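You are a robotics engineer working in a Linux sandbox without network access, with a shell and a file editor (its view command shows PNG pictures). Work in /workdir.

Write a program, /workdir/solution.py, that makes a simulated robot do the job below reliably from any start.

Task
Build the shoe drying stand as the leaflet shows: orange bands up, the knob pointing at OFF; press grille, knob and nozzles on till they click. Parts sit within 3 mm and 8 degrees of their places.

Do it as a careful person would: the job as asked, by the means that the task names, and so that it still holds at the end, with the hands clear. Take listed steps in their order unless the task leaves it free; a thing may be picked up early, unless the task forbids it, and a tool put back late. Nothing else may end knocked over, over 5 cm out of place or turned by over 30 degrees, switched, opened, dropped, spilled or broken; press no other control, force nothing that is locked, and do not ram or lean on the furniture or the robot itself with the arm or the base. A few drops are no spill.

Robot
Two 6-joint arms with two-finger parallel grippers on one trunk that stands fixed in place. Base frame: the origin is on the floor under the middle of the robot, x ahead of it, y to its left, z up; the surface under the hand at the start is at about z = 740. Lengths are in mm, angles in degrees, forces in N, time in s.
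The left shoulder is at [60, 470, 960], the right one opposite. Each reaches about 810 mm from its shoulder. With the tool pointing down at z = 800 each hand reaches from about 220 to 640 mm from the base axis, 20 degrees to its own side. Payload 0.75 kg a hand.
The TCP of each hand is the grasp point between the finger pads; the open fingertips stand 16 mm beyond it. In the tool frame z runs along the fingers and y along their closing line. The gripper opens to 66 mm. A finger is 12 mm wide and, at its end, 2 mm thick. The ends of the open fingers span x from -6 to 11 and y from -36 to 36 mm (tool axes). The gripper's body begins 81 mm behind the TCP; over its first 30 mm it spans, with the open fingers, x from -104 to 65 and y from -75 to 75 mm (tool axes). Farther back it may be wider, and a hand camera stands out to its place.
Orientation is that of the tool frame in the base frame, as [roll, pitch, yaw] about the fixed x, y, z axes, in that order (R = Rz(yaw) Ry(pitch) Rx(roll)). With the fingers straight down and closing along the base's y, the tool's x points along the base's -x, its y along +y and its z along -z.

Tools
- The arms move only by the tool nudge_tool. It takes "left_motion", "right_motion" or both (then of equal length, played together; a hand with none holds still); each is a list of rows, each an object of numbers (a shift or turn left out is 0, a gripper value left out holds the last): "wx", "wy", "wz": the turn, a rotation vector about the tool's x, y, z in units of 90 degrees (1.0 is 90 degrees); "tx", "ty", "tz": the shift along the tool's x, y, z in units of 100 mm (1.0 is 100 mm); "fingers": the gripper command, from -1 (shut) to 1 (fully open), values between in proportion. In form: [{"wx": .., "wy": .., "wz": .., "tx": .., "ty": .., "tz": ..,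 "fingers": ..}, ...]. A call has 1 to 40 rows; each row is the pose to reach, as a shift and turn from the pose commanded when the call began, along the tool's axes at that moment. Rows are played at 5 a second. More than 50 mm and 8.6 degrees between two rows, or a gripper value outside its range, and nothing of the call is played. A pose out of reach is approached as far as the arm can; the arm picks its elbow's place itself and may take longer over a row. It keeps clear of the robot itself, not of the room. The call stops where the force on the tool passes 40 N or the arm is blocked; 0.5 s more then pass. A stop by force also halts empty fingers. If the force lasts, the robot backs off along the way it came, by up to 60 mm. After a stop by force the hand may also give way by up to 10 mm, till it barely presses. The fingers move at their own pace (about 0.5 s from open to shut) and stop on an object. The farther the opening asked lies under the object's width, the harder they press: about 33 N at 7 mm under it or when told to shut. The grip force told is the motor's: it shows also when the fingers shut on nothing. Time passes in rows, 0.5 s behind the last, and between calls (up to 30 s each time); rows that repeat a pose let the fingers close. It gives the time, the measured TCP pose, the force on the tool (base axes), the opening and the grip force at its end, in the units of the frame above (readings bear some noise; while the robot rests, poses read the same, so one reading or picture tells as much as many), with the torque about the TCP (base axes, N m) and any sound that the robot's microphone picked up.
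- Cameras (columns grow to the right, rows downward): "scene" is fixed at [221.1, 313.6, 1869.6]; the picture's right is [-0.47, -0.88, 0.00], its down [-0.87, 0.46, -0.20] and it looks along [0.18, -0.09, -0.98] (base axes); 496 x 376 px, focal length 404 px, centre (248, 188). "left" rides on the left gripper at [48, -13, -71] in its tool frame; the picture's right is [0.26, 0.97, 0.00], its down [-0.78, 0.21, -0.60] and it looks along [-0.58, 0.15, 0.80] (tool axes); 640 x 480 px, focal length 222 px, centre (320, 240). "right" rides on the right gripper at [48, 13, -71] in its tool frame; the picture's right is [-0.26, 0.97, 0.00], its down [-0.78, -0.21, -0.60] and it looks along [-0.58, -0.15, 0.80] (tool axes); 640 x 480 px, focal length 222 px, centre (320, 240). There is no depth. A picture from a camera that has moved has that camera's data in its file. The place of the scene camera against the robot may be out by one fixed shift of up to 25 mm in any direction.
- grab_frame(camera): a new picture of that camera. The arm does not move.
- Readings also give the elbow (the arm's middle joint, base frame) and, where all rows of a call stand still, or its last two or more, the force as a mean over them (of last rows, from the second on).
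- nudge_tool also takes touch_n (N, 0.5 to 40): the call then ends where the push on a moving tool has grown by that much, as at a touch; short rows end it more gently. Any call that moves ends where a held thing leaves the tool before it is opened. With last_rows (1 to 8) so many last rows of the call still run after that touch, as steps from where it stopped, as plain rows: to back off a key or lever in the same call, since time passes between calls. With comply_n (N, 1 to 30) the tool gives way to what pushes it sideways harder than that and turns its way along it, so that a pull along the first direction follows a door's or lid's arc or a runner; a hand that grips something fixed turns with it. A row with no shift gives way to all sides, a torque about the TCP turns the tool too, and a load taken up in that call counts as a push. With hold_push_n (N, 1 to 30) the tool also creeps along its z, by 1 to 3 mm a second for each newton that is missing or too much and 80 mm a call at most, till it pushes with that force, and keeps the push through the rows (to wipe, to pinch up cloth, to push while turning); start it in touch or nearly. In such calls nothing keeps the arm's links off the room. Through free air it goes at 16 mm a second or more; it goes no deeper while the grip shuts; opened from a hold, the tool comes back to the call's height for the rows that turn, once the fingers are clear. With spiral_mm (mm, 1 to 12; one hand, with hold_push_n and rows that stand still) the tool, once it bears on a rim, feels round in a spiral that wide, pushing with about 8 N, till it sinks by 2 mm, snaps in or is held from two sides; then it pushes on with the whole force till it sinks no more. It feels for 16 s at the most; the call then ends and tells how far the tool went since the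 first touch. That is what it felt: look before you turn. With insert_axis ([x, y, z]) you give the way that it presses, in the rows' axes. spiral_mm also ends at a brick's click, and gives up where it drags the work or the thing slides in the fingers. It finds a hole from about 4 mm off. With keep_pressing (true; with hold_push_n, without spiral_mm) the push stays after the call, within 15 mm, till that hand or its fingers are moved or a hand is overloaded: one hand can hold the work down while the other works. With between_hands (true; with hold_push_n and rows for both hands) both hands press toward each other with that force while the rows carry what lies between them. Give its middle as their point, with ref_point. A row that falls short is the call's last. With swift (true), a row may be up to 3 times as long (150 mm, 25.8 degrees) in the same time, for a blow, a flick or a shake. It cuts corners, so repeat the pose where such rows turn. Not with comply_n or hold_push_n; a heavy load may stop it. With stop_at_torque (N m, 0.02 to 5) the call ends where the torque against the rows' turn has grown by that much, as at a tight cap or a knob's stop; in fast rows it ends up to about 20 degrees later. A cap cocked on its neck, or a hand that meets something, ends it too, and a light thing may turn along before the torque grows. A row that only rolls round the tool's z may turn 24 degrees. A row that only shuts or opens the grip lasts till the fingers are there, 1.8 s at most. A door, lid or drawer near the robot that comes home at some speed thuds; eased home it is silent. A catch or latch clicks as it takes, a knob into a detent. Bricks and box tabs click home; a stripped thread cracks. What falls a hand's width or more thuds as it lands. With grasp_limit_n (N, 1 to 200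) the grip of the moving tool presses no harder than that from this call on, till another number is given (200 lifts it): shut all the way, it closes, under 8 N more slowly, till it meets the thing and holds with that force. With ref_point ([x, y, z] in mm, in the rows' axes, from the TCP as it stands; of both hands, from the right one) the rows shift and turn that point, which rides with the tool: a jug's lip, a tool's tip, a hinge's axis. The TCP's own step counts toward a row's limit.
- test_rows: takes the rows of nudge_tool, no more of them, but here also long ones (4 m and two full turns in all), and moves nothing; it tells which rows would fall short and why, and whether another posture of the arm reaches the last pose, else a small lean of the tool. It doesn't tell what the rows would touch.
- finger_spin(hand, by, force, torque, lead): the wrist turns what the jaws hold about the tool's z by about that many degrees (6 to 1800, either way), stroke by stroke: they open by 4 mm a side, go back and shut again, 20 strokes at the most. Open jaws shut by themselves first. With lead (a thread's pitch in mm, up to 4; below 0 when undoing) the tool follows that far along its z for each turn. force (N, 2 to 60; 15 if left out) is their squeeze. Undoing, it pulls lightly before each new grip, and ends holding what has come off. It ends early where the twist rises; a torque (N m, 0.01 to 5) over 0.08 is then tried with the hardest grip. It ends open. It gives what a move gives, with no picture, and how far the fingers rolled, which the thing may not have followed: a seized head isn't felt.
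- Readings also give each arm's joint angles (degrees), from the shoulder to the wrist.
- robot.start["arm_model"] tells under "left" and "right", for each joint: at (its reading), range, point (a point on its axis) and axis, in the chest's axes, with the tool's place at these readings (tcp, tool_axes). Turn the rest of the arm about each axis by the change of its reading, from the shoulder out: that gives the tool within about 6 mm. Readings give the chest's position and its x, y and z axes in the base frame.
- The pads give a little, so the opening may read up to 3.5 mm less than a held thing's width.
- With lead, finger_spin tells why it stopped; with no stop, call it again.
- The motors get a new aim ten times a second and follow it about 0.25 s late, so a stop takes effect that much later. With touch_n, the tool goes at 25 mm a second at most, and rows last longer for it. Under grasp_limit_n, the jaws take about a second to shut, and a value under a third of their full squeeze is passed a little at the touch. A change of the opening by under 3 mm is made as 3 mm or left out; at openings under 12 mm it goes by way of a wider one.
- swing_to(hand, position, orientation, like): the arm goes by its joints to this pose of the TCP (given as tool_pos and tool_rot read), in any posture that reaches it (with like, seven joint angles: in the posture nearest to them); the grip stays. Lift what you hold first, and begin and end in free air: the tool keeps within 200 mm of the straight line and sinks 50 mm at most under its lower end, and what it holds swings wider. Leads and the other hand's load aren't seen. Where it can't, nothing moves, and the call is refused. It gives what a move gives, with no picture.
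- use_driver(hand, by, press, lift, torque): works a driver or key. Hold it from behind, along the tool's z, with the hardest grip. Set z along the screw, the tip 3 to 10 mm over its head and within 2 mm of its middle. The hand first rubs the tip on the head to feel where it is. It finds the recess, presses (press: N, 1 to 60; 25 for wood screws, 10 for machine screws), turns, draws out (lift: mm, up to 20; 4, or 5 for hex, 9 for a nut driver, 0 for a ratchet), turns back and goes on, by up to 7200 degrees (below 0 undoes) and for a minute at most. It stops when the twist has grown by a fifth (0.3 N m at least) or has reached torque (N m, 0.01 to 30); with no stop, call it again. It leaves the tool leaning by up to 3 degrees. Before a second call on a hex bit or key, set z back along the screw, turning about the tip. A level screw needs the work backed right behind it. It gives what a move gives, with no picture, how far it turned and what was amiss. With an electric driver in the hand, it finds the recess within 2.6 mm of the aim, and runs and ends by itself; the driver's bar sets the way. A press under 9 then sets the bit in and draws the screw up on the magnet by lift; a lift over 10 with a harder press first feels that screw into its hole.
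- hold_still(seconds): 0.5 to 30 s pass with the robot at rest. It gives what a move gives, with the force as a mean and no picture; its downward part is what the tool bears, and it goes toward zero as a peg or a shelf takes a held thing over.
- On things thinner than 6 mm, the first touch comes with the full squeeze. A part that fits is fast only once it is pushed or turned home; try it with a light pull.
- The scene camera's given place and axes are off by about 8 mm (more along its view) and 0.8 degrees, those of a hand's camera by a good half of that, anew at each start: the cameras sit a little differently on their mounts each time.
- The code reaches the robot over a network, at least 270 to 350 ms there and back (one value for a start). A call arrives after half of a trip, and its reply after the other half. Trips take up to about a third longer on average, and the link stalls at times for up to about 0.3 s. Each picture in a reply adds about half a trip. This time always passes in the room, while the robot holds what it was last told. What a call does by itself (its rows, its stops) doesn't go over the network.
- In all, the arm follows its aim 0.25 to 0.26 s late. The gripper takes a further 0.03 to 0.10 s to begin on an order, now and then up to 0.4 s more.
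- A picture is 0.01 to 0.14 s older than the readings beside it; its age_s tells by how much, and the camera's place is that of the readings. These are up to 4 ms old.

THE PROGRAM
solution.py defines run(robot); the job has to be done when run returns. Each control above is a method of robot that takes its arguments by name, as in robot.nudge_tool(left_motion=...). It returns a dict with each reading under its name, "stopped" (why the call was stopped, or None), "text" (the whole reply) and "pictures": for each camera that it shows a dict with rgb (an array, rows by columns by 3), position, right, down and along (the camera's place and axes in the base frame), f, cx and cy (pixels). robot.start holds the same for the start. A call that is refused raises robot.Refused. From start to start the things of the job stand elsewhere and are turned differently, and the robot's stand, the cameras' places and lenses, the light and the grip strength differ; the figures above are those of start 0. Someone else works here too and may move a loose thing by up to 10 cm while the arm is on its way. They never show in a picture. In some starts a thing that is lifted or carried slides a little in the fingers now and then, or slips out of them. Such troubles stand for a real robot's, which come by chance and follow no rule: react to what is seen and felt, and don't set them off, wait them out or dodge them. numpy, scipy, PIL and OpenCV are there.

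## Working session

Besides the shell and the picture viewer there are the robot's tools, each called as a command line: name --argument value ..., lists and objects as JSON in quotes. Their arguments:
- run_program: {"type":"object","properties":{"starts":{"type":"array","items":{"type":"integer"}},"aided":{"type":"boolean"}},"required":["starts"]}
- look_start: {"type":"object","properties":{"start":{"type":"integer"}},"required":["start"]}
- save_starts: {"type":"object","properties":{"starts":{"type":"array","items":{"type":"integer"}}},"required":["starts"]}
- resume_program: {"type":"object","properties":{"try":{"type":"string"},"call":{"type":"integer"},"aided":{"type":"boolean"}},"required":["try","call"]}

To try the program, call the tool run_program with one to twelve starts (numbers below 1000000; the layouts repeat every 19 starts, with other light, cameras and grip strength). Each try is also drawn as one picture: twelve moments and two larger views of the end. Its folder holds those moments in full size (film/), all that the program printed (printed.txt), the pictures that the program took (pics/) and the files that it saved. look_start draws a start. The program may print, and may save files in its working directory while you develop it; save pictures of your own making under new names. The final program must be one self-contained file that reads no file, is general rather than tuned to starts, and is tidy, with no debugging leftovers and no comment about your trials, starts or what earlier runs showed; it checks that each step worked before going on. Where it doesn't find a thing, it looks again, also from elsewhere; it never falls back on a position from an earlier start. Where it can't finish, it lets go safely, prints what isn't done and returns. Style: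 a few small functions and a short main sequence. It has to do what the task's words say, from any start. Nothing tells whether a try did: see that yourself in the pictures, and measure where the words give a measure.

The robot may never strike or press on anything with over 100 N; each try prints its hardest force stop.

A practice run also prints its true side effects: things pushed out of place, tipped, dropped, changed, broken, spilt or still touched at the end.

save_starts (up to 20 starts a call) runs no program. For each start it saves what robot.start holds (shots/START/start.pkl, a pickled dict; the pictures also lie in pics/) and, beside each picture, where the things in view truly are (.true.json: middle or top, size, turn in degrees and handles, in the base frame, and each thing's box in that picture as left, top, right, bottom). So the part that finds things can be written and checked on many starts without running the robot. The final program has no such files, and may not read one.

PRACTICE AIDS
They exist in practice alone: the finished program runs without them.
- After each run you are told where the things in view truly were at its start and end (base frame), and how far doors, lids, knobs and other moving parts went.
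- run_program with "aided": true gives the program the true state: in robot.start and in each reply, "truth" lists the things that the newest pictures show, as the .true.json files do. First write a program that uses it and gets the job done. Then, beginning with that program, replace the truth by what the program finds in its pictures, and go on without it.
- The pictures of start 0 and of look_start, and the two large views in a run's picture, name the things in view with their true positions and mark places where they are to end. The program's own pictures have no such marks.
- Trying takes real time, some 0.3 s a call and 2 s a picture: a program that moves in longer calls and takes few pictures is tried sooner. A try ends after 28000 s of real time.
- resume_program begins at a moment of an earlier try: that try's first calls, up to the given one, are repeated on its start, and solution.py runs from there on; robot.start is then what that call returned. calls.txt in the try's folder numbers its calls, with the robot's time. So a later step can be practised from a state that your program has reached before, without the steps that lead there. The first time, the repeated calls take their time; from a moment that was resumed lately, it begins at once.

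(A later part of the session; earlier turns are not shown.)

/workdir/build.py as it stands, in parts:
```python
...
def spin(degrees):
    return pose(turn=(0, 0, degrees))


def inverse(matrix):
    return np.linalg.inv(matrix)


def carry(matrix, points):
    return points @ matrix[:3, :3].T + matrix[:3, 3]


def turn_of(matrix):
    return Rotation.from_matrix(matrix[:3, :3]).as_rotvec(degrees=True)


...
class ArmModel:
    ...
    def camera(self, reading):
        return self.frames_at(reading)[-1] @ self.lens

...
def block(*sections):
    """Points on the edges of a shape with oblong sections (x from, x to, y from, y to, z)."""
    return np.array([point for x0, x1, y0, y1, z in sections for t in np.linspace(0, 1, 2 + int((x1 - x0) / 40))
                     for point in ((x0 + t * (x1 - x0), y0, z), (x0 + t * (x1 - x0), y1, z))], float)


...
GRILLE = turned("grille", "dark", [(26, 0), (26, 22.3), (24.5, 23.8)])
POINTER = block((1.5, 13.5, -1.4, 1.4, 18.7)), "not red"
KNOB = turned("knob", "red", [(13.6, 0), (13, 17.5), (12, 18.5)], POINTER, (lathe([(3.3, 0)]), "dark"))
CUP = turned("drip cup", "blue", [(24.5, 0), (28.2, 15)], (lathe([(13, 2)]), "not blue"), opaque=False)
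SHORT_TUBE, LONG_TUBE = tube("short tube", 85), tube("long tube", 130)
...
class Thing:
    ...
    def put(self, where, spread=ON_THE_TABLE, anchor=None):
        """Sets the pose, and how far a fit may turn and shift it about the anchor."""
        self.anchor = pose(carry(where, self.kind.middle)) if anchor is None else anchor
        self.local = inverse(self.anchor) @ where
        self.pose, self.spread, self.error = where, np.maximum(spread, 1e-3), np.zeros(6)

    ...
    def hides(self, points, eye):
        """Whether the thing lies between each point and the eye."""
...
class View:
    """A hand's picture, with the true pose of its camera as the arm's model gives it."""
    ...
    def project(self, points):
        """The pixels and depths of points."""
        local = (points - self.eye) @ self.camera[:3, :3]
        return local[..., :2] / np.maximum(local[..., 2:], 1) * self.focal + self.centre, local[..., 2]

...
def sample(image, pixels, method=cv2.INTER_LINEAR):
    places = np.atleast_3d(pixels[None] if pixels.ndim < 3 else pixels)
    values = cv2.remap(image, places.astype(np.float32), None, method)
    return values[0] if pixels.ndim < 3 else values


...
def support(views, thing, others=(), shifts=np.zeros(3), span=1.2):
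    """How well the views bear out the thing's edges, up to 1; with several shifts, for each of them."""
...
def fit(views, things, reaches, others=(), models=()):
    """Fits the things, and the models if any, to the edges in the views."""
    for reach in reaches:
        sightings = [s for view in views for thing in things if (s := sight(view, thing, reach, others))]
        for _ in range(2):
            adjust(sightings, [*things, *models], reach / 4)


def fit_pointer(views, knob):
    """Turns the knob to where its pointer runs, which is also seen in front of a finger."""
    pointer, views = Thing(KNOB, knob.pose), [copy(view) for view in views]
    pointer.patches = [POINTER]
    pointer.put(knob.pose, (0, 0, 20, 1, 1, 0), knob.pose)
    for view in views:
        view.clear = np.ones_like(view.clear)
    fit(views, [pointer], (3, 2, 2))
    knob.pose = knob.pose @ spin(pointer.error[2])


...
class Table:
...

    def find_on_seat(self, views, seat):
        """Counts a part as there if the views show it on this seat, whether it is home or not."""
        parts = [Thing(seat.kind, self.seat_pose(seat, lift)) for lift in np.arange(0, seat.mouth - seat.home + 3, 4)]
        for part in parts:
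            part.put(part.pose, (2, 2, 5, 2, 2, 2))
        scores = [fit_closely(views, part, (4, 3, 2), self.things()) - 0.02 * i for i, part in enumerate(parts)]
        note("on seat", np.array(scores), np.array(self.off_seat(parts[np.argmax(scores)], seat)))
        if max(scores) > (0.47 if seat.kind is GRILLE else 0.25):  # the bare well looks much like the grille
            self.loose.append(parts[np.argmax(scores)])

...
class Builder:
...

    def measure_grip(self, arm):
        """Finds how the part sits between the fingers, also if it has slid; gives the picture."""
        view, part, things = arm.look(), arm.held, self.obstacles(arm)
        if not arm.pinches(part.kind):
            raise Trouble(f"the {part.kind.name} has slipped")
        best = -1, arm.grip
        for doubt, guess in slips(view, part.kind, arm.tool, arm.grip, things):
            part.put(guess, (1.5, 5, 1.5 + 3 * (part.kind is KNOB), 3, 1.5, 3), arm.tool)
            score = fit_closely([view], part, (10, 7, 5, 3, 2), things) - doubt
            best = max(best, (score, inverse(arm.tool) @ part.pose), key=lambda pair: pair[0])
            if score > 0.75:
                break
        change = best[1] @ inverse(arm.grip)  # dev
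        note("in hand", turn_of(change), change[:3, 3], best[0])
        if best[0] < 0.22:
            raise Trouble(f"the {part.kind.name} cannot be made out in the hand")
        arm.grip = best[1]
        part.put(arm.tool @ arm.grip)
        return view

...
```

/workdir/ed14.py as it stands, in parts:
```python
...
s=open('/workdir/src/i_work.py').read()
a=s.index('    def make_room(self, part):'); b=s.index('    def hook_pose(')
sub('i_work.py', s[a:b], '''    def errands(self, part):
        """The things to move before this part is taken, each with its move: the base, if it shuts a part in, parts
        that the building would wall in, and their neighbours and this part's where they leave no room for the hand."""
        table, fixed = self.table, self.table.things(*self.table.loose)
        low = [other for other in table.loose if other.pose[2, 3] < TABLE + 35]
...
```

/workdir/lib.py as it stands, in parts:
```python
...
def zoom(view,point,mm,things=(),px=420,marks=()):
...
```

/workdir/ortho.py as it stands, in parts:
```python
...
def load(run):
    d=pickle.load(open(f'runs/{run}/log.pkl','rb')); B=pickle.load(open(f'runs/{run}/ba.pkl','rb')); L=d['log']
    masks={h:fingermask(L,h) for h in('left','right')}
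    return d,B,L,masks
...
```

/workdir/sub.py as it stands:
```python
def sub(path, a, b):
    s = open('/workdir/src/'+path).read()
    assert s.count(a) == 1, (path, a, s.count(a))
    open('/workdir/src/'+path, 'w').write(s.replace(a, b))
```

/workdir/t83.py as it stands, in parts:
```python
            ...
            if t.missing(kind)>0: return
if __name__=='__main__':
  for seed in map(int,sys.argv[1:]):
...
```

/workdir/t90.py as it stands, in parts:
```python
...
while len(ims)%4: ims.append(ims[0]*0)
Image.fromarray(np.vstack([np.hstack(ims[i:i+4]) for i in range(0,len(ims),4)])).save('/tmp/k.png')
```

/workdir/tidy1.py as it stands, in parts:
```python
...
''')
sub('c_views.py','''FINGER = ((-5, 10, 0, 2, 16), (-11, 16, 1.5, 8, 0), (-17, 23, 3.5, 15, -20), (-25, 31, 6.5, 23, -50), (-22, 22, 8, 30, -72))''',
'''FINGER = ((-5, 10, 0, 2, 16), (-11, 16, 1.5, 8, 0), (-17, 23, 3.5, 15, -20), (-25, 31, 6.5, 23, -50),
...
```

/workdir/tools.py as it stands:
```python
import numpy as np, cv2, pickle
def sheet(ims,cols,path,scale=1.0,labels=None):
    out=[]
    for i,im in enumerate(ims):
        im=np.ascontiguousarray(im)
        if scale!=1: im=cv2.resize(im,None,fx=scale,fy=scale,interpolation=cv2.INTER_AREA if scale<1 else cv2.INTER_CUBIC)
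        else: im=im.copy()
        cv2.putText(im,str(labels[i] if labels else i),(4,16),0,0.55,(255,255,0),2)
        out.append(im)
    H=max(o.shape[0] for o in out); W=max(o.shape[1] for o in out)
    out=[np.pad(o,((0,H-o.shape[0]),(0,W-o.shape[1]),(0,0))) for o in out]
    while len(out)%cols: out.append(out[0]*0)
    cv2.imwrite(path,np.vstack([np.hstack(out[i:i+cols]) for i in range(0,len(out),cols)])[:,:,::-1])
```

```bash
cd /workdir && cat > t92.py <<'E'
from lib import *
from PIL import Image
def mkview(d):
    v=View.__new__(View); v.rgb=d['rgb'].astype(np.float32); v.camera=d['camera']; v.eye=v.camera[:3,3]; v.focal=d['focal']; v.centre=d['centre']; v.clear=d['clear']; return v
def profile(view,P,turns=range(-180,180,4)):
    view=copy(view); view.clear=np.ones_like(view.clear); p=Thing(KNOB,P); p.patches=[POINTER]; out=[]
    for t in turns:
        p.put(P@spin(t)); out.append(support([view],p))
    return np.array(out)
def cases():
    for f in sorted(glob.glob('knobs/*.pkl')):
        C=pickle.load(open(f,'rb')); seen=set()
        for c in C:
            if c['who']=='seat' or c['n'] in seen: continue
            seen.add(c['n']); yield c
if __name__=='__main__':
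    turns=np.arange(-180,180,4); rows=[]
    for c in cases():
        v=mkview(c['views'][0]); t=time.time(); s=profile(v,c['before']); dt=time.time()-t
        b=turns[s.argmax()]; far=s[abs(turns-b)>16].max(); old=turn_of(inverse(c['before'])@c['after'])[2]
        rows.append((c['run'],c['n'],c['who'],b,s.max(),far,old,dt))
    for w in ('pick','measure_grip','find_on_seat'):
        R=[r for r in rows if r[2]==w]; a=np.array([r[3:] for r in R],float)
        print(w,len(R),'best',np.percentile(a[:,1],[0,5,50,100]),'rival',np.percentile(a[:,2],[0,50,95,100]),'turn-old',np.percentile(a[:,0]-a[:,3],[0,5,50,95,100]),'dt',a[:,4].mean())
    for r in rows:
        if abs(r[3]-r[6])>4 or r[4]<r[5]+0.15 or r[4]<0.25: print(r[:3],np.array(r[3:7]))
E
python t92.py
```

```text
pick 52 best [0.39 0.41 0.45 0.53] rival [-0.02  0.02  0.04  0.07] turn-old [-6.62 -5.24 -1.04  2.95  6.3 ] dt 0.021930942168602578
measure_grip 59 best [0.24 0.26 0.45 0.56] rival [0.02 0.12 0.24 0.28] turn-old [-8.35 -4.61  0.07  5.23 19.63] dt 0.021953897961115434
find_on_seat 22 best [0.33 0.33 0.39 0.46] rival [0.08 0.18 0.23 0.33] turn-old [-5.43 -4.43  0.22  5.08  5.38] dt 0.021464651281183415
('033_start89', 111, 'measure_grip') [12.    0.29  0.26 -7.5 ]
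('033_start89', 113, 'measure_grip') [ 0.    0.34  0.23 -0.78]
('033_start89', 123, 'find_on_seat') [-4.    0.42  0.33 -1.6 ]
('033_start90', 90, 'pick') [-4.    0.44  0.01  1.55]
('033_start91', 88, 'pick') [ 4.    0.49  0.03 -2.3 ]
('033_start91', 95, 'measure_grip') [-4.    0.54  0.22  0.59]
('033_start91', 99, 'measure_grip') [-4.    0.53  0.22  0.58]
('033_start93', 86, 'pick') [-4.    0.41  0.02  0.79]
('033_start95', 157, 'find_on_seat') [ 4.    0.39  0.23 -1.38]
('033_start96', 95, 'measure_grip') [-4.    0.55  0.04  0.82]
('033_start96', 120, 'find_on_seat') [ 4.    0.36  0.21 -1.11]
('033_start97', 96, 'measure_grip') [ 0.    0.28  0.13 -2.87]
('034_start100', 86, 'pick') [-4.    0.43  0.01  0.63]
('034_start101', 86, 'pick') [-4.    0.41  0.04  2.62]
('034_start103', 118, 'measure_grip') [16.    0.24  0.22 -0.46]
('034_start103', 120, 'measure_grip') [4.   0.3  0.27 0.01]
('034_start103', 124, 'measure_grip') [-8.    0.34  0.24  0.35]
('034_start104', 109, 'measure_grip') [20.    0.39  0.28  0.37]
('034_start104', 116, 'pick') [-4.    0.43  0.01  0.04]
('034_start105', 120, 'find_on_seat') [ 4.    0.35  0.21 -0.47]
('034_start107', 190, 'measure_grip') [-4.    0.33  0.09  1.83]
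('034_start107', 196, 'pick') [-4.    0.43  0.01  1.36]
('034_start107', 216, 'find_on_seat') [-4.    0.33  0.18  1.43]
('034_start111', 102, 'pick') [-4.    0.41  0.01  1.14]
('034_start98', 89, 'pick') [-4.    0.41  0.02  0.87]
('034_start99', 96, 'measure_grip') [0.   0.25 0.03 0.32]
('034_start99', 106, 'measure_grip') [4.   0.24 0.03 0.1 ]
('034_start99', 114, 'find_on_seat') [-4.    0.38  0.08  0.48]
```

```bash
cd /workdir && cat > t93.py <<'E'
from t92 import *
want=[('033_start89',111),('033_start89',113),('033_start97',96),('034_start103',118),('034_start103',120),('034_start103',124),('034_start104',109),('034_start99',96),('034_start99',106),('034_start107',190),('033_start89',123),('033_start91',95)]
ims=[]
for c in cases():
    if (c['run'],c['n']) in want:
        v=mkview(c['views'][0]); k=Thing(KNOB,c['after']); im=zoom(v,carry(k.pose,np.array([0,0,18.])),22,[k],px=380)
        cv2.putText(im,f"{c['run'][4:]} {c['n']}",(5,20),0,0.7,(255,255,0),2); ims.append(im)
Image.fromarray(np.vstack([np.hstack(ims[i:i+4]) for i in range(0,len(ims),4)])).save('/tmp/k.png')
E
python t93.py
```

```text
(no output)
```

View /tmp/k.png

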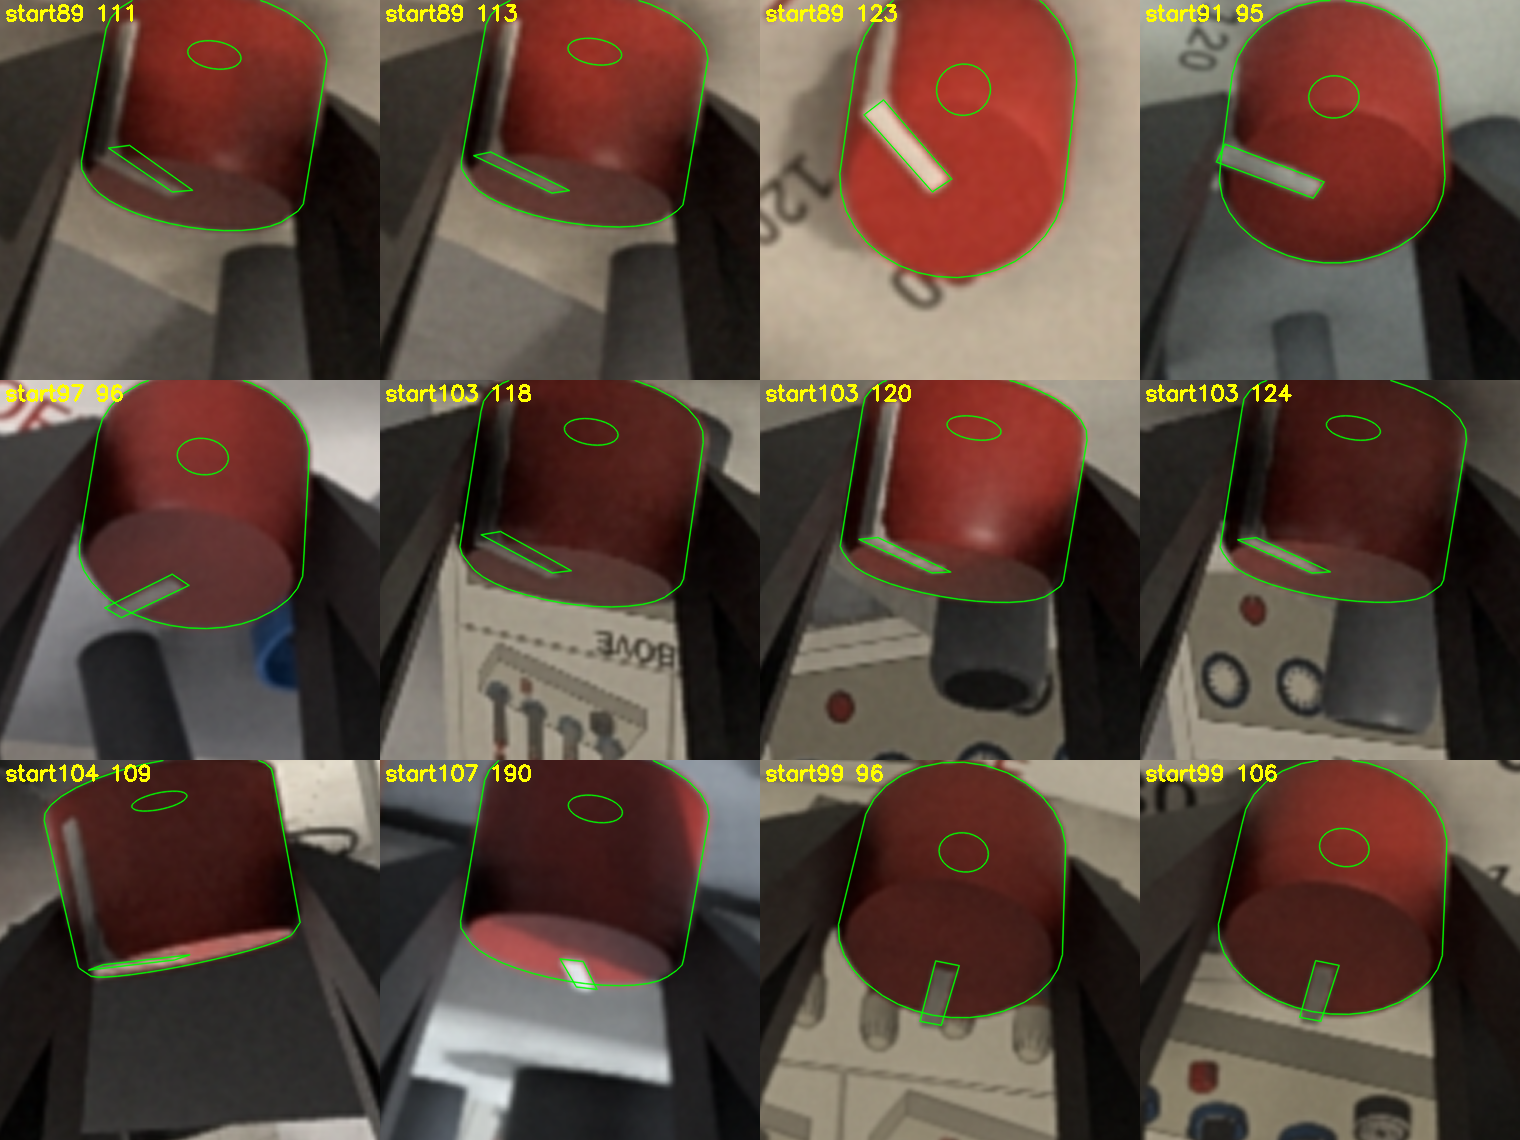

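```bash
cd /workdir && cat dev/e11.py; cat dev/full.py; cat mk.sh; sed -n 110,140p src/b_things.py; for f in runs/03[0-4]_*/log.txt; do awk '/===== knob/{k=1} /===== drip/{k=0} k&&/on seat/{s=s" "$NF} END{printf "%s;", s}' $f; done
```

```text
def run(robot):
    REC[0] = R = Recorder(robot)
    D = '/workdir/runs/027_start47/'
    now = robot.start; R.start = pickle.load(open(D + 'rec.pkl', 'rb'))
    f = open(D + 'cases.pkl', 'rb'); C = []
    while True:
        try: C.append(pickle.load(f))
        except Exception: break
    b = Builder(R)
    for a in b.arms: a.model.correct(C[0]['cal'][a.side]); a.reply = now
    c = [c for c in C if c['what'] == 'hand' and c['n'] == 483][0]
    T = [Thing(ALLK[n], P) for n, P in c['things']]
    t = b.table = Table.__new__(Table)
    t.stand, t.leaflet, t.loose, t.blanks, t.stale = T[0], T[1], [], [], False
    t.seated = {s: Thing(s.kind, t.seat_pose(s)) for s in SEATS[:-1]}; t.stand_home = t.stand.middle
    x, y, _ = np.transpose([Thing(ALLK[n], P).middle for n, P in C[0]['things'] if n != 'leaflet'])
    t.spots = grid((310, x.max()), (y.min() + 20, y.max() - 20), 30, 0).reshape(-1, 3)
    b.rounds = 1
    for a in b.arms: a.swing(tool_reading(now, a.side))
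    arm, seat = b.arms[0], SEATS[-1]
    if arm.gap < 45:
        f = open(D + 'rec.pkl', 'rb'); calls = [pickle.load(f) for _ in range(483)]
        tool = arm.model.frames(solve_joints(arm.model.shoulder, tool_reading(calls[481][2], 'left')))[-1]
        part = Thing(NOZZLE, tool @ c['g0']); t.loose.append(part)
        arm.held, arm.grip, b.origin = part, c['g0'], (part.pose, tool)
        try:
            b.lead_in(arm, seat, spin(turn_of(inverse(t.seat_pose(seat)) @ c['tool'] @ c['g0'])[2]))
            b.push_home(arm, seat); part.put(arm.tool @ arm.grip); b.inspect(arm, part, seat)
        except Trouble as e:
            note('TROUBLE', e); b.free_hands()
    b.mount(seat); print('done')
    for a in b.arms: b.rest(a)
def run(robot):
    REC[0] = Recorder(robot); main(REC[0])
cd /workdir; cat src/*.py dev/head.py "$1" > solution.py; python -m py_compile solution.py
        return self.kind is NOZZLE or self.pose[2, 3] > TABLE + 35

    def distance(self, points):
        """How far the points lie outside the thing, at the least."""
        local = (points - self.pose[:3, 3]) @ self.pose[:3, :3]
        return np.min([(local @ solid[:, :3].T + solid[:, 3]).max(-1) for solid in self.kind.solids], axis=0)

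    def hides(self, points, eye):
        """Whether the thing lies between each point and the eye."""
        rays, hidden = eye - points, np.zeros(len(points), bool)
        near = np.linalg.norm(np.cross(rays, self.middle - eye), axis=1) < self.kind.size * np.linalg.norm(rays, axis=1)
        if self.kind.opaque and near.any():
            starts, rays = (points[near] - self.pose[:3, 3]) @ self.pose[:3, :3], rays[near] @ self.pose[:3, :3]
            for solid in self.kind.solids:
                rates = rays @ solid[:, :3].T + 1e-9
                crossings = -(starts @ solid[:, :3].T + solid[:, 3] + 0.6) / rates
                enters = np.where(rates < 0, crossings, 0).max(1, initial=0)
                hidden[near] |= enters < np.where(rates > 0, crossings, 1).min(1, initial=1)
        return hidden
 0.89]; 1.33]; 0.97]; 1.06]; 0.47]; 0.34]; 1.52]; 0.29]; 1.59]; 2.61]; 0.55]; 1.61]; 0.85]; 0.71]; 0.82]; 0.81]; 0.41]; 0.97]; 0.88]; 2.16]; 1.04]; 2.42]; 1.86]; ] ]; 1.55]; 0.32]; ]; 0.79]; 2.48]; 0.82]; 0.95]; 0.44]; 1.11]; 1.15]; 1.23]; 1.41]; ]; 3.09]; 0.56]; 0.57]; ]; 1.29]; 0.85]; 1.05]; 0.72]; 2.69]; 1.26]; 1.21]; 0.36]; 1.06] 1.58]; 1.25]; 1.65]; ]; 2.56]; 0.75]; 0.81]; 1.08]; 0.54];
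```

```bash
cd /workdir && cat > ed.py <<'E'
from sub import sub
sub('b_things.py','''POINTER = block((1.5, 13.5, -1.4, 1.4, 18.7)), "not red"
''','''POINTER = block((1.5, 13.5, -1.4, 1.4, 18.7)), "not red"
RIB = block((13.7, 14, -1.2, 1.2, 3), (13.2, 13.5, -1.2, 1.2, 18)), "not red"  # the pointer runs on down the flank
''')
sub('c_views.py','''    """Turns the knob to where its pointer runs, which is also seen in front of a finger."""
    pointer, views = Thing(KNOB, knob.pose), [copy(view) for view in views]
    pointer.patches = [POINTER]
    pointer.put(knob.pose, (0, 0, 20, 1, 1, 0), knob.pose)
    for view in views:
        view.clear = np.ones_like(view.clear)
    fit(views, [pointer], (3, 2, 2))
    knob.pose = knob.pose @ spin(pointer.error[2])
''','''    """Turns the knob to where its pointer runs, however far round that is; it is also seen in front of a finger."""
    def with_turn(turn):
        pointer.put(knob.pose @ spin(turn), (0, 0, 20, 1, 1, 0), knob.pose @ spin(turn))
        return support(views, pointer) - 0.1 * min(abs(turn) / 60, 1)

    pointer, views = Thing(KNOB, knob.pose), [copy(view) for view in views]
    pointer.patches = [POINTER, RIB]
    for view in views:
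        view.clear = np.ones_like(view.clear)
    with_turn(max(range(-180, 180, 5), key=with_turn))
    fit(views, [pointer], (3, 2, 2))
    knob.pose = pointer.anchor @ spin(pointer.error[2])
''')
E
python ed.py; cat > t94.py <<'E'
from t92 import *
import build as B
rows=[]
for c in cases():
    v=mkview(c['views'][0]); out=[]
    for d in (0,-8,12,-17,40,180):
        k=Thing(KNOB,c['before']@spin(d)); B.fit_pointer([v],k); out.append(turn_of(inverse(c['after'])@k.pose)[2])
    rows.append((c['run'],c['n'],c['who'],np.array(out)))
for w in ('pick','measure_grip','find_on_seat'):
    a=np.array([r[3] for r in rows if r[2]==w]); print(w,len(a),'new-old',np.percentile(a[:,0],[0,5,50,95,100]),'spread',np.percentile(np.ptp(a,axis=1),[50,90,100]))
for r in rows:
    if abs(r[3]).max()>2.5: print(*r)
E
python t94.py; sed -i 's/k=Thing(KNOB,c\[.after.\]);/k=Thing(KNOB,c["before"]); fit_pointer([v],k);/; s/22,\[k\],px=380)/22,[],px=380,marks=[carry(k.pose,POINTER[0][[0,2,3,1]]),carry(k.pose,RIB[0][[2,3,7,6]])])/' t93.py; python t93.py
```

```text
Traceback (most recent call last):
  File "/workdir/t94.py", line 7, in <module>
    k=Thing(KNOB,c['before']@spin(d)); B.fit_pointer([v],k); out.append(turn_of(inverse(c['after'])@k.pose)[2])
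                                       ~~~~~~~~~~~~~^^^^^^^
  File "/workdir/build.py", line 496, in fit_pointer
    fit(views, [pointer], (3, 2, 2))
    ~~~^^^^^^^^^^^^^^^^^^^^^^^^^^^^^
  File "/workdir/build.py", line 482, in fit
    adjust(sightings, [*things, *models], reach / 4)
    ~~~~~~^^^^^^^^^^^^^^^^^^^^^^^^^^^^^^^^^^^^^^^^^^
  File "/workdir/build.py", line 459, in adjust
    arm_motions = {view: view.model.motions(view.reading) for view in views if view.model in columns}
                                                                               ^^^^^^^^^^
AttributeError: 'View' object has no attribute 'model'
Traceback (most recent call last):
  File "/workdir/t93.py", line 6, in <module>
    v=mkview(c['views'][0]); k=Thing(KNOB,c["before"]); fit_pointer([v],k); im=zoom(v,carry(k.pose,np.array([0,0,18.])),22,[],px=380,marks=[carry(k.pose,POINTER[0][[0,2,3,1]]),carry(k.pose,RIB[0][[2,3,7,6]])])
                                                        ~~~~~~~~~~~^^^^^^^
  File "/workdir/build.py", line 496, in fit_pointer
    fit(views, [pointer], (3, 2, 2))
    ~~~^^^^^^^^^^^^^^^^^^^^^^^^^^^^^
  File "/workdir/build.py", line 482, in fit
    adjust(sightings, [*things, *models], reach / 4)
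    ~~~~~~^^^^^^^^^^^^^^^^^^^^^^^^^^^^^^^^^^^^^^^^^^
  File "/workdir/build.py", line 459, in adjust
    arm_motions = {view: view.model.motions(view.reading) for view in views if view.model in columns}
                                                                               ^^^^^^^^^^
AttributeError: 'View' object has no attribute 'model'
```

View /tmp/k.png

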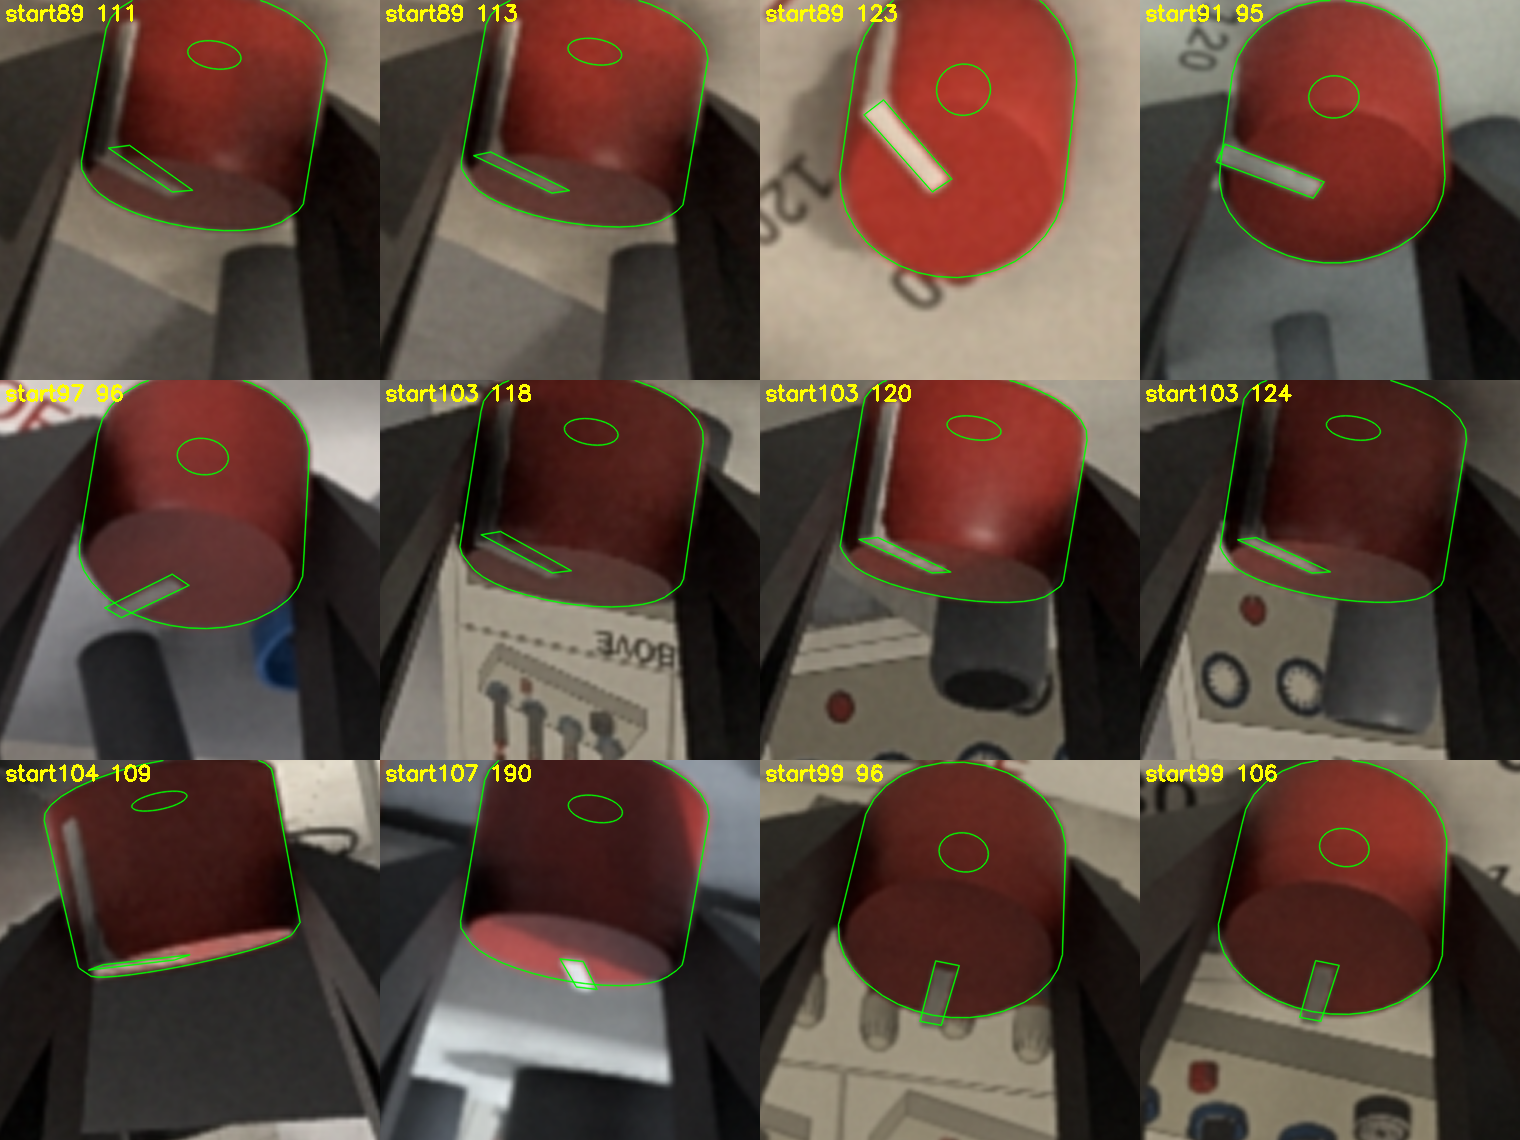

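```bash
cd /workdir && sed -i "s/v=View.__new__(View);/v=View.__new__(View); v.model=None;/" t92.py && python t94.py; python t93.py
```

```text
pick 52 new-old [-1.56 -1.28 -0.13  0.85  2.1 ] spread [0.3  0.71 1.15]
measure_grip 59 new-old [-2.93 -2.38 -0.14  0.87 40.41] spread [  0.53   7.27 181.92]
find_on_seat 22 new-old [-1.88 -1.28  0.12 16.7  20.29] spread [ 0.46 17.16 32.45]
033_start87 171 find_on_seat [17.49  0.14  0.14  0.55 17.49 17.49]
033_start89 111 measure_grip [18.53 18.8  18.8  19.08 47.45 18.53]
033_start89 113 measure_grip [-2.93 -2.64 -2.64 -2.56 -2.93 -2.93]
033_start93 106 find_on_seat [20.29 -0.06 -0.06 -0.88 20.29 20.29]
033_start95 157 find_on_seat [  0.8    0.83   0.83 -13.2    0.8    0.8 ]
033_start96 108 measure_grip [-2.6  -1.39 -1.39 -1.06 -2.6  -2.6 ]
034_start101 92 measure_grip [  0.83  -4.48  15.94   0.47   0.83 177.43]
034_start101 98 measure_grip [  0.46  -1.61  -1.61  -0.08   0.46 173.99]
034_start101 102 measure_grip [  0.14   0.22   0.22  -0.21   0.14 177.04]
034_start101 110 find_on_seat [ 0.22  1.34  1.34  1.07 13.69  0.22]
034_start103 118 measure_grip [40.41  2.79 40.13  3.48 36.73 36.73]
034_start103 120 measure_grip [-0.59 -0.73 -1.21 -0.79 11.43 11.43]
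034_start103 124 measure_grip [-0.98 -0.97  4.74 -1.18 -0.98 -0.98]
034_start103 151 find_on_seat [  0.44   1.17   1.17 -13.57   0.44   0.44]
034_start104 118 pick [2.1  2.15 2.15 2.83 2.1  2.1 ]
034_start105 108 measure_grip [-2.44 -0.64 -0.64 -3.82 -2.44 -2.44]
034_start105 120 find_on_seat [ 1.72 16.94 16.94  1.48 16.76  1.72]
034_start106 114 find_on_seat [ -0.25 -15.97 -15.97 -15.37  16.49  16.49]
```

View /tmp/k.png

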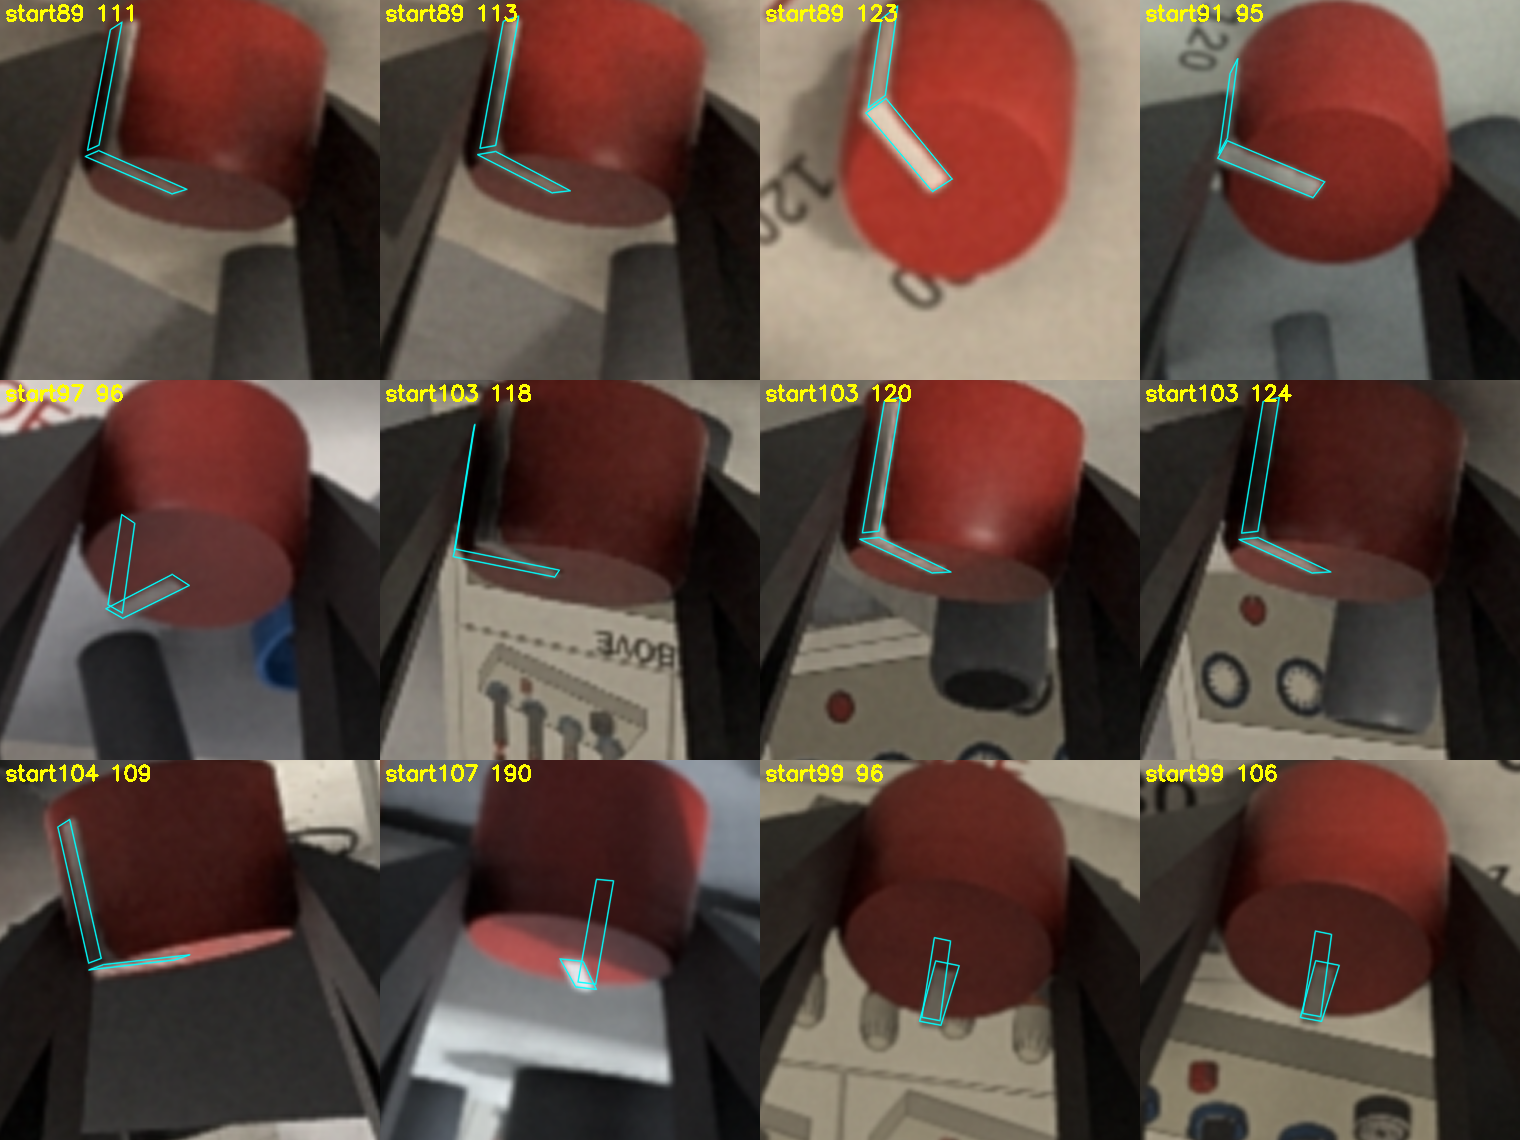

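```bash
cd /workdir && cat > t95.py <<'E'
from t92 import *
import build as B
LINE=np.array([(r,0,18.7) for r in np.arange(3,12.1,1)]+[(14-0.03*z,0,z) for z in np.arange(4,17.1,1.5)])
def ridge(view,P,turns,side=2.6,shifts=(0,)):
    k=Thing(KNOB,P); out=[]
    for t in turns:
        W=P@spin(t); seen=~k.hides(carry(W,LINE),view.eye); row=[]
        for s in shifts:
            c=sample(view.rgb,view.project(carry(W,LINE[seen][:,None]+np.outer([-side+s,s,side+s],[0,1,0])))[0]); p=c[...,1:].mean(-1)/(c[...,0]+5)
            row.append((p[:,1]-p[:,::2].max(1)).sum()/10 if seen.any() else 0)
        out.append(row)
    return np.array(out)
class Pol(Thing):
    any_shade=False
def finder(view,P,mode):
    turns=np.arange(-180,180,3); v=copy(view); v.clear=np.ones_like(v.clear)
    p=Pol(KNOB,P); p.patches=[POINTER,RIB]
    if mode=='ridge': s=ridge(v,P,turns)[:,0]
    else:
        s=[]
        for t in turns: p.put(P@spin(t)); s.append(support([v],p))
        s=np.array(s)
    b=turns[np.argmax(s-0.04*np.minimum(abs(turns)/30,1))]; rival=s[abs((turns-b+180)%360-180)>16].max()
    p.put(P@spin(b),(0,0,20,1,1,0),P@spin(b)); fit([v],[p],(3,2,2))
    return P@spin(b+p.error[2]),s.max(),rival,p.error[2]
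if __name__=='__main__':
  for mode in ('support','ridge'):
    rows=[]; print('==',mode)
    for c in cases():
        v=mkview(c['views'][0]); out=[]
        for d in (0,-8,12,-17,40,180):
            P,s,r,e=finder(v,c['before']@spin(d),mode); out.append(turn_of(inverse(c['after'])@P)[2])
        rows.append((c['run'],c['n'],c['who'],np.array(out),np.array([s,r,e])))
    for w in ('pick','measure_grip','find_on_seat'):
        a=np.array([r[3] for r in rows if r[2]==w]); q=np.array([r[4] for r in rows if r[2]==w]); print(w,len(a),'new-old',np.percentile(a[:,0],[0,5,50,95,100]),'spread',np.percentile(np.ptp(a,axis=1),[50,90,100]),'best',np.percentile(q[:,0],[0,10,50]),'rival',np.percentile(q[:,1],[50,90,100]))
    for r in rows:
        if abs(r[3]).max()>2.5: print(*r)
E
python t95.py
```

```text
== support
pick 52 new-old [-1.34 -1.19 -0.14  0.85  2.1 ] spread [0.21 0.7  1.1 ] best [0.33 0.41 0.46] rival [0.02 0.08 0.12]
measure_grip 59 new-old [-3.07 -1.62 -0.29  3.9   9.82] spread [  0.31   1.98 108.2 ] best [0.2  0.3  0.49] rival [0.12 0.18 0.34]
find_on_seat 22 new-old [-1.46 -1.29 -0.06  0.85  2.21] spread [0.26 0.73 1.06] best [0.33 0.35 0.44] rival [0.01 0.06 0.09]
033_start89 111 measure_grip [8.71 6.4  8.71 6.4  6.4  8.71] [ 0.48  0.16 -1.79]
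033_start89 113 measure_grip [-3.07 -3.1  -3.07 -3.1  -3.1  -3.07] [ 0.63  0.18 -0.85]
033_start97 96 measure_grip [9.82 1.81 9.82 1.81 1.81 9.82] [0.25 0.1  0.94]
034_start100 92 measure_grip [3.09 0.31 3.09 0.31 0.31 3.09] [ 0.38  0.11 -0.23]
034_start103 118 measure_grip [   2.34    0.08    2.34    0.08 -105.86    2.34] [ 0.25  0.22 -1.12]
034_start104 118 pick [2.1  2.63 2.83 2.63 2.63 2.1 ] [0.45 0.01 0.45]
034_start104 122 measure_grip [3.84 3.5  3.84 3.5  3.5  3.84] [ 0.34  0.13 -0.65]
034_start104 128 measure_grip [4.51 1.27 4.51 1.27 1.27 4.51] [0.29 0.15 1.42]
034_start105 108 measure_grip [-2.95 -2.14 -2.95 -2.14 -2.14 -2.95] [ 0.47  0.09 -2.59]
== ridge
pick 52 new-old [-1.34 -1.19 -0.18  0.85  2.1 ] spread [0.16 0.52 1.1 ] best [0.28 0.41 0.57] rival [-0.02 -0.    0.  ]
measure_grip 59 new-old [-3.07 -1.49 -0.21  1.47  8.26] spread [0.36 1.48 4.22] best [0.19 0.3  0.55] rival [0.   0.05 0.1 ]
find_on_seat 22 new-old [-1.46 -1.29  0.03  0.62  2.21] spread [0.19 0.51 1.06] best [0.25 0.41 0.57] rival [-0.02 -0.01 -0.  ]
033_start89 111 measure_grip [8.26 6.4  8.26 6.4  6.4  8.26] [0.31 0.02 0.75]
033_start89 113 measure_grip [-3.07 -3.1  -3.07 -3.1  -3.1  -3.07] [ 0.54  0.04 -0.85]
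034_start104 118 pick [2.1  2.63 2.1  2.63 2.63 2.1 ] [ 0.57 -0.01  0.45]
034_start104 122 measure_grip [3.84 2.91 3.84 2.91 2.91 3.84] [ 0.46  0.05 -0.65]
034_start104 128 measure_grip [0.29 0.61 4.51 0.61 0.61 0.29] [0.4  0.04 0.19]
034_start105 108 measure_grip [-2.95 -2.14 -2.95 -2.14 -2.14 -3.57] [ 0.3  -0.02 -0.22]
```

```bash
cd /workdir && grep -n "off_seat\|POINTER\|any_shade" src/*.py | cut -c1-160; grep -n "def slips" -A22 src/d_find.py; cat dev/head.py; cat sub.py
```

```text
src/b_things.py:52:POINTER = block((1.5, 13.5, -1.4, 1.4, 18.7)), "not red"
src/b_things.py:54:KNOB = turned("knob", "red", [(13.6, 0), (13, 17.5), (12, 18.5)], POINTER, (lathe([(3.3, 0)]), "dark"))
src/b_things.py:109:    def any_shade(self):
src/c_views.py:130:    drops, steps = abs(drops) if thing.any_shade else drops, steps[3:-3]
src/c_views.py:147:            drops = abs(across) - abs(along) if thing.any_shade else across
src/c_views.py:193:    pointer.patches = [POINTER, RIB]
src/h_bench.py:64:    def off_seat(self, part, seat):
src/h_bench.py:72:        return next((part for part in self.parts(seat.kind) if self.off_seat(part, seat)[0] < 40), None)
src/h_bench.py:75:        aside, up, turn = self.off_seat(part, seat)
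src/h_bench.py:102:        note("on seat", np.array(scores), np.array(self.off_seat(parts[np.argmax(scores)], seat)))
src/h_bench.py:112:        note("crooked", score, np.array(self.off_seat(part, seat)))
src/i_work.py:170:        seat = min(table.open_seats(part.kind), key=lambda seat: table.off_seat(part, seat)[0])
src/i_work.py:357:        aside, up, turn = self.table.off_seat(part, seat)
143:def slips(view, kind, tool, grip, known):
144-    """Poses for a held part, each with its doubt: as it was, slid or swung a little, and what a wide scan shows."""
145-    for slide, pivot in product((0, 6, -6), (0, -12, 12, -25, 25)):
146-        doubt = 0.08 * bool(slide or pivot) + 0.002 * abs(slide)
147-        yield doubt, shifted(tool @ pose(turn=(0, pivot, 0)) @ grip, UP * slide)
148-    pivots, slides = np.arange(-84, 85, 6), window(32 + 0.4 * kind.height)[..., [0, 2, 1]] / 2
149-    centred, shifts = shifted(grip, (0, -carry(grip, kind.middle)[1], -8)), slides @ tool[:3, :3].T
150-    guesses = [tool @ pose((0, 0, 8), (0, pivot, 0)) @ centred for pivot in pivots]
151-    doubts = 0.08 + 0.002 * (abs(pivots)[:, None, None] + np.linalg.norm(slides, axis=2))
152-    for i, x, y in summits(scan([view], kind, guesses, shifts, known) - doubts, 5)[:8]:
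153-        yield doubts[i, x, y], shifted(guesses[i], shifts[x, y])
154-
155-
156-def candidates(views, kind, way, known, floor=0, count=30):
157-    """Parts of this kind that the views may show on the table, or on a higher floor, each with its support."""
158-    rest, apart = shifted(resting(kind, way), UP * floor), np.linalg.norm(window(kind.radius + 20), axis=2)
159-    yaws = range(0, 360, 24) if way == "lying" or kind is KNOB else [0]
160-    for points, colour in kind.marks:
161-        low, high = carry(rest, points).min(0), carry(rest, points).max(0)
162-        middle = (low + high) / 2
163-        maps = np.mean([votes(views, colour, low[2] + share * (high - low)[2]) for share in (0.25, 0.5, 0.85)], axis=0)
164-        for _, place in peaks(maps, apart <= kind.radius, abs(apart - kind.radius - 12) < 8, count):
165-            mark = place + UP * middle[2]

import pickle, glob, time
np.set_printoptions(linewidth=200, suppress=True, precision=2)
ALLK={k.name:k for k in (CUP,CEDAR,FILTER,KNOB,GRILLE,SHORT_TUBE,LONG_TUBE,NOZZLE,STAND,LEAFLET)}
class Recorder:
    def __init__(self, robot):
        self.robot, self.start, self.Refused, self.n = robot, robot.start, robot.Refused, 0; self.t = 0
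        self.f = open('rec.pkl', 'wb'); pickle.dump(robot.start, self.f)
    def __getattr__(self, name):
        def call(**kw):
            r = getattr(self.robot, name)(**kw); self.n += 1; self.t = r.get('t') or self.t
            x = ' | '.join(l for l in r['text'].split('\n') if not l.startswith(('left_', 'right_', 'chest', 't:')) and "joints allow" not in l and not l.startswith("stops so far"))
            if x and name != 'grab_frame': note('   >>', x[:300])
            pickle.dump((name, kw, r), self.f); self.f.flush()
            return r
        return call
REC = [None]; LOG = [None]
def note(*a):
    r = REC[0]
    if LOG[0] is None: LOG[0] = open('log.txt', 'w')
    print(*((r.n, 't%.0f' % r.t) if r else ()), *(('%.2f' % x) if isinstance(x, float) else x for x in a), flush=True, file=LOG[0])
main = run
CASES = [None]
def dump(what, **d):
    if CASES[0] is None: CASES[0] = open('cases.pkl', 'wb')
    pickle.dump(dict(d, what=what, n=REC[0].n), CASES[0]); CASES[0].flush()
def _things(ts): return [(t.kind.name, t.pose) for t in ts]
_mg, _fs, _sv = Builder.measure_grip, Table.find_on_seat, Builder.survey
def measure_grip(self, arm):
    g0 = arm.grip; v = _mg(self, arm)
    dump('hand', side=arm.side, gap=arm.gap, tool=arm.tool, g0=g0, g1=arm.grip, kind=arm.held.kind.name, things=_things(self.obstacles(arm))); return v
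def find_on_seat(self, views, seat):
    dump('seat', views=len(views), seat=SEATS.index(seat), things=_things(self.things())); return _fs(self, views, seat)
def survey(self):
    _sv(self); dump('survey', cal={a.side: a.model.error for a in self.arms}, things=_things(self.table.things()))
Builder.measure_grip, Table.find_on_seat, Builder.survey = measure_grip, find_on_seat, survey
def sub(path, a, b):
    s = open('/workdir/src/'+path).read()
    assert s.count(a) == 1, (path, a, s.count(a))
    open('/workdir/src/'+path, 'w').write(s.replace(a, b))
```

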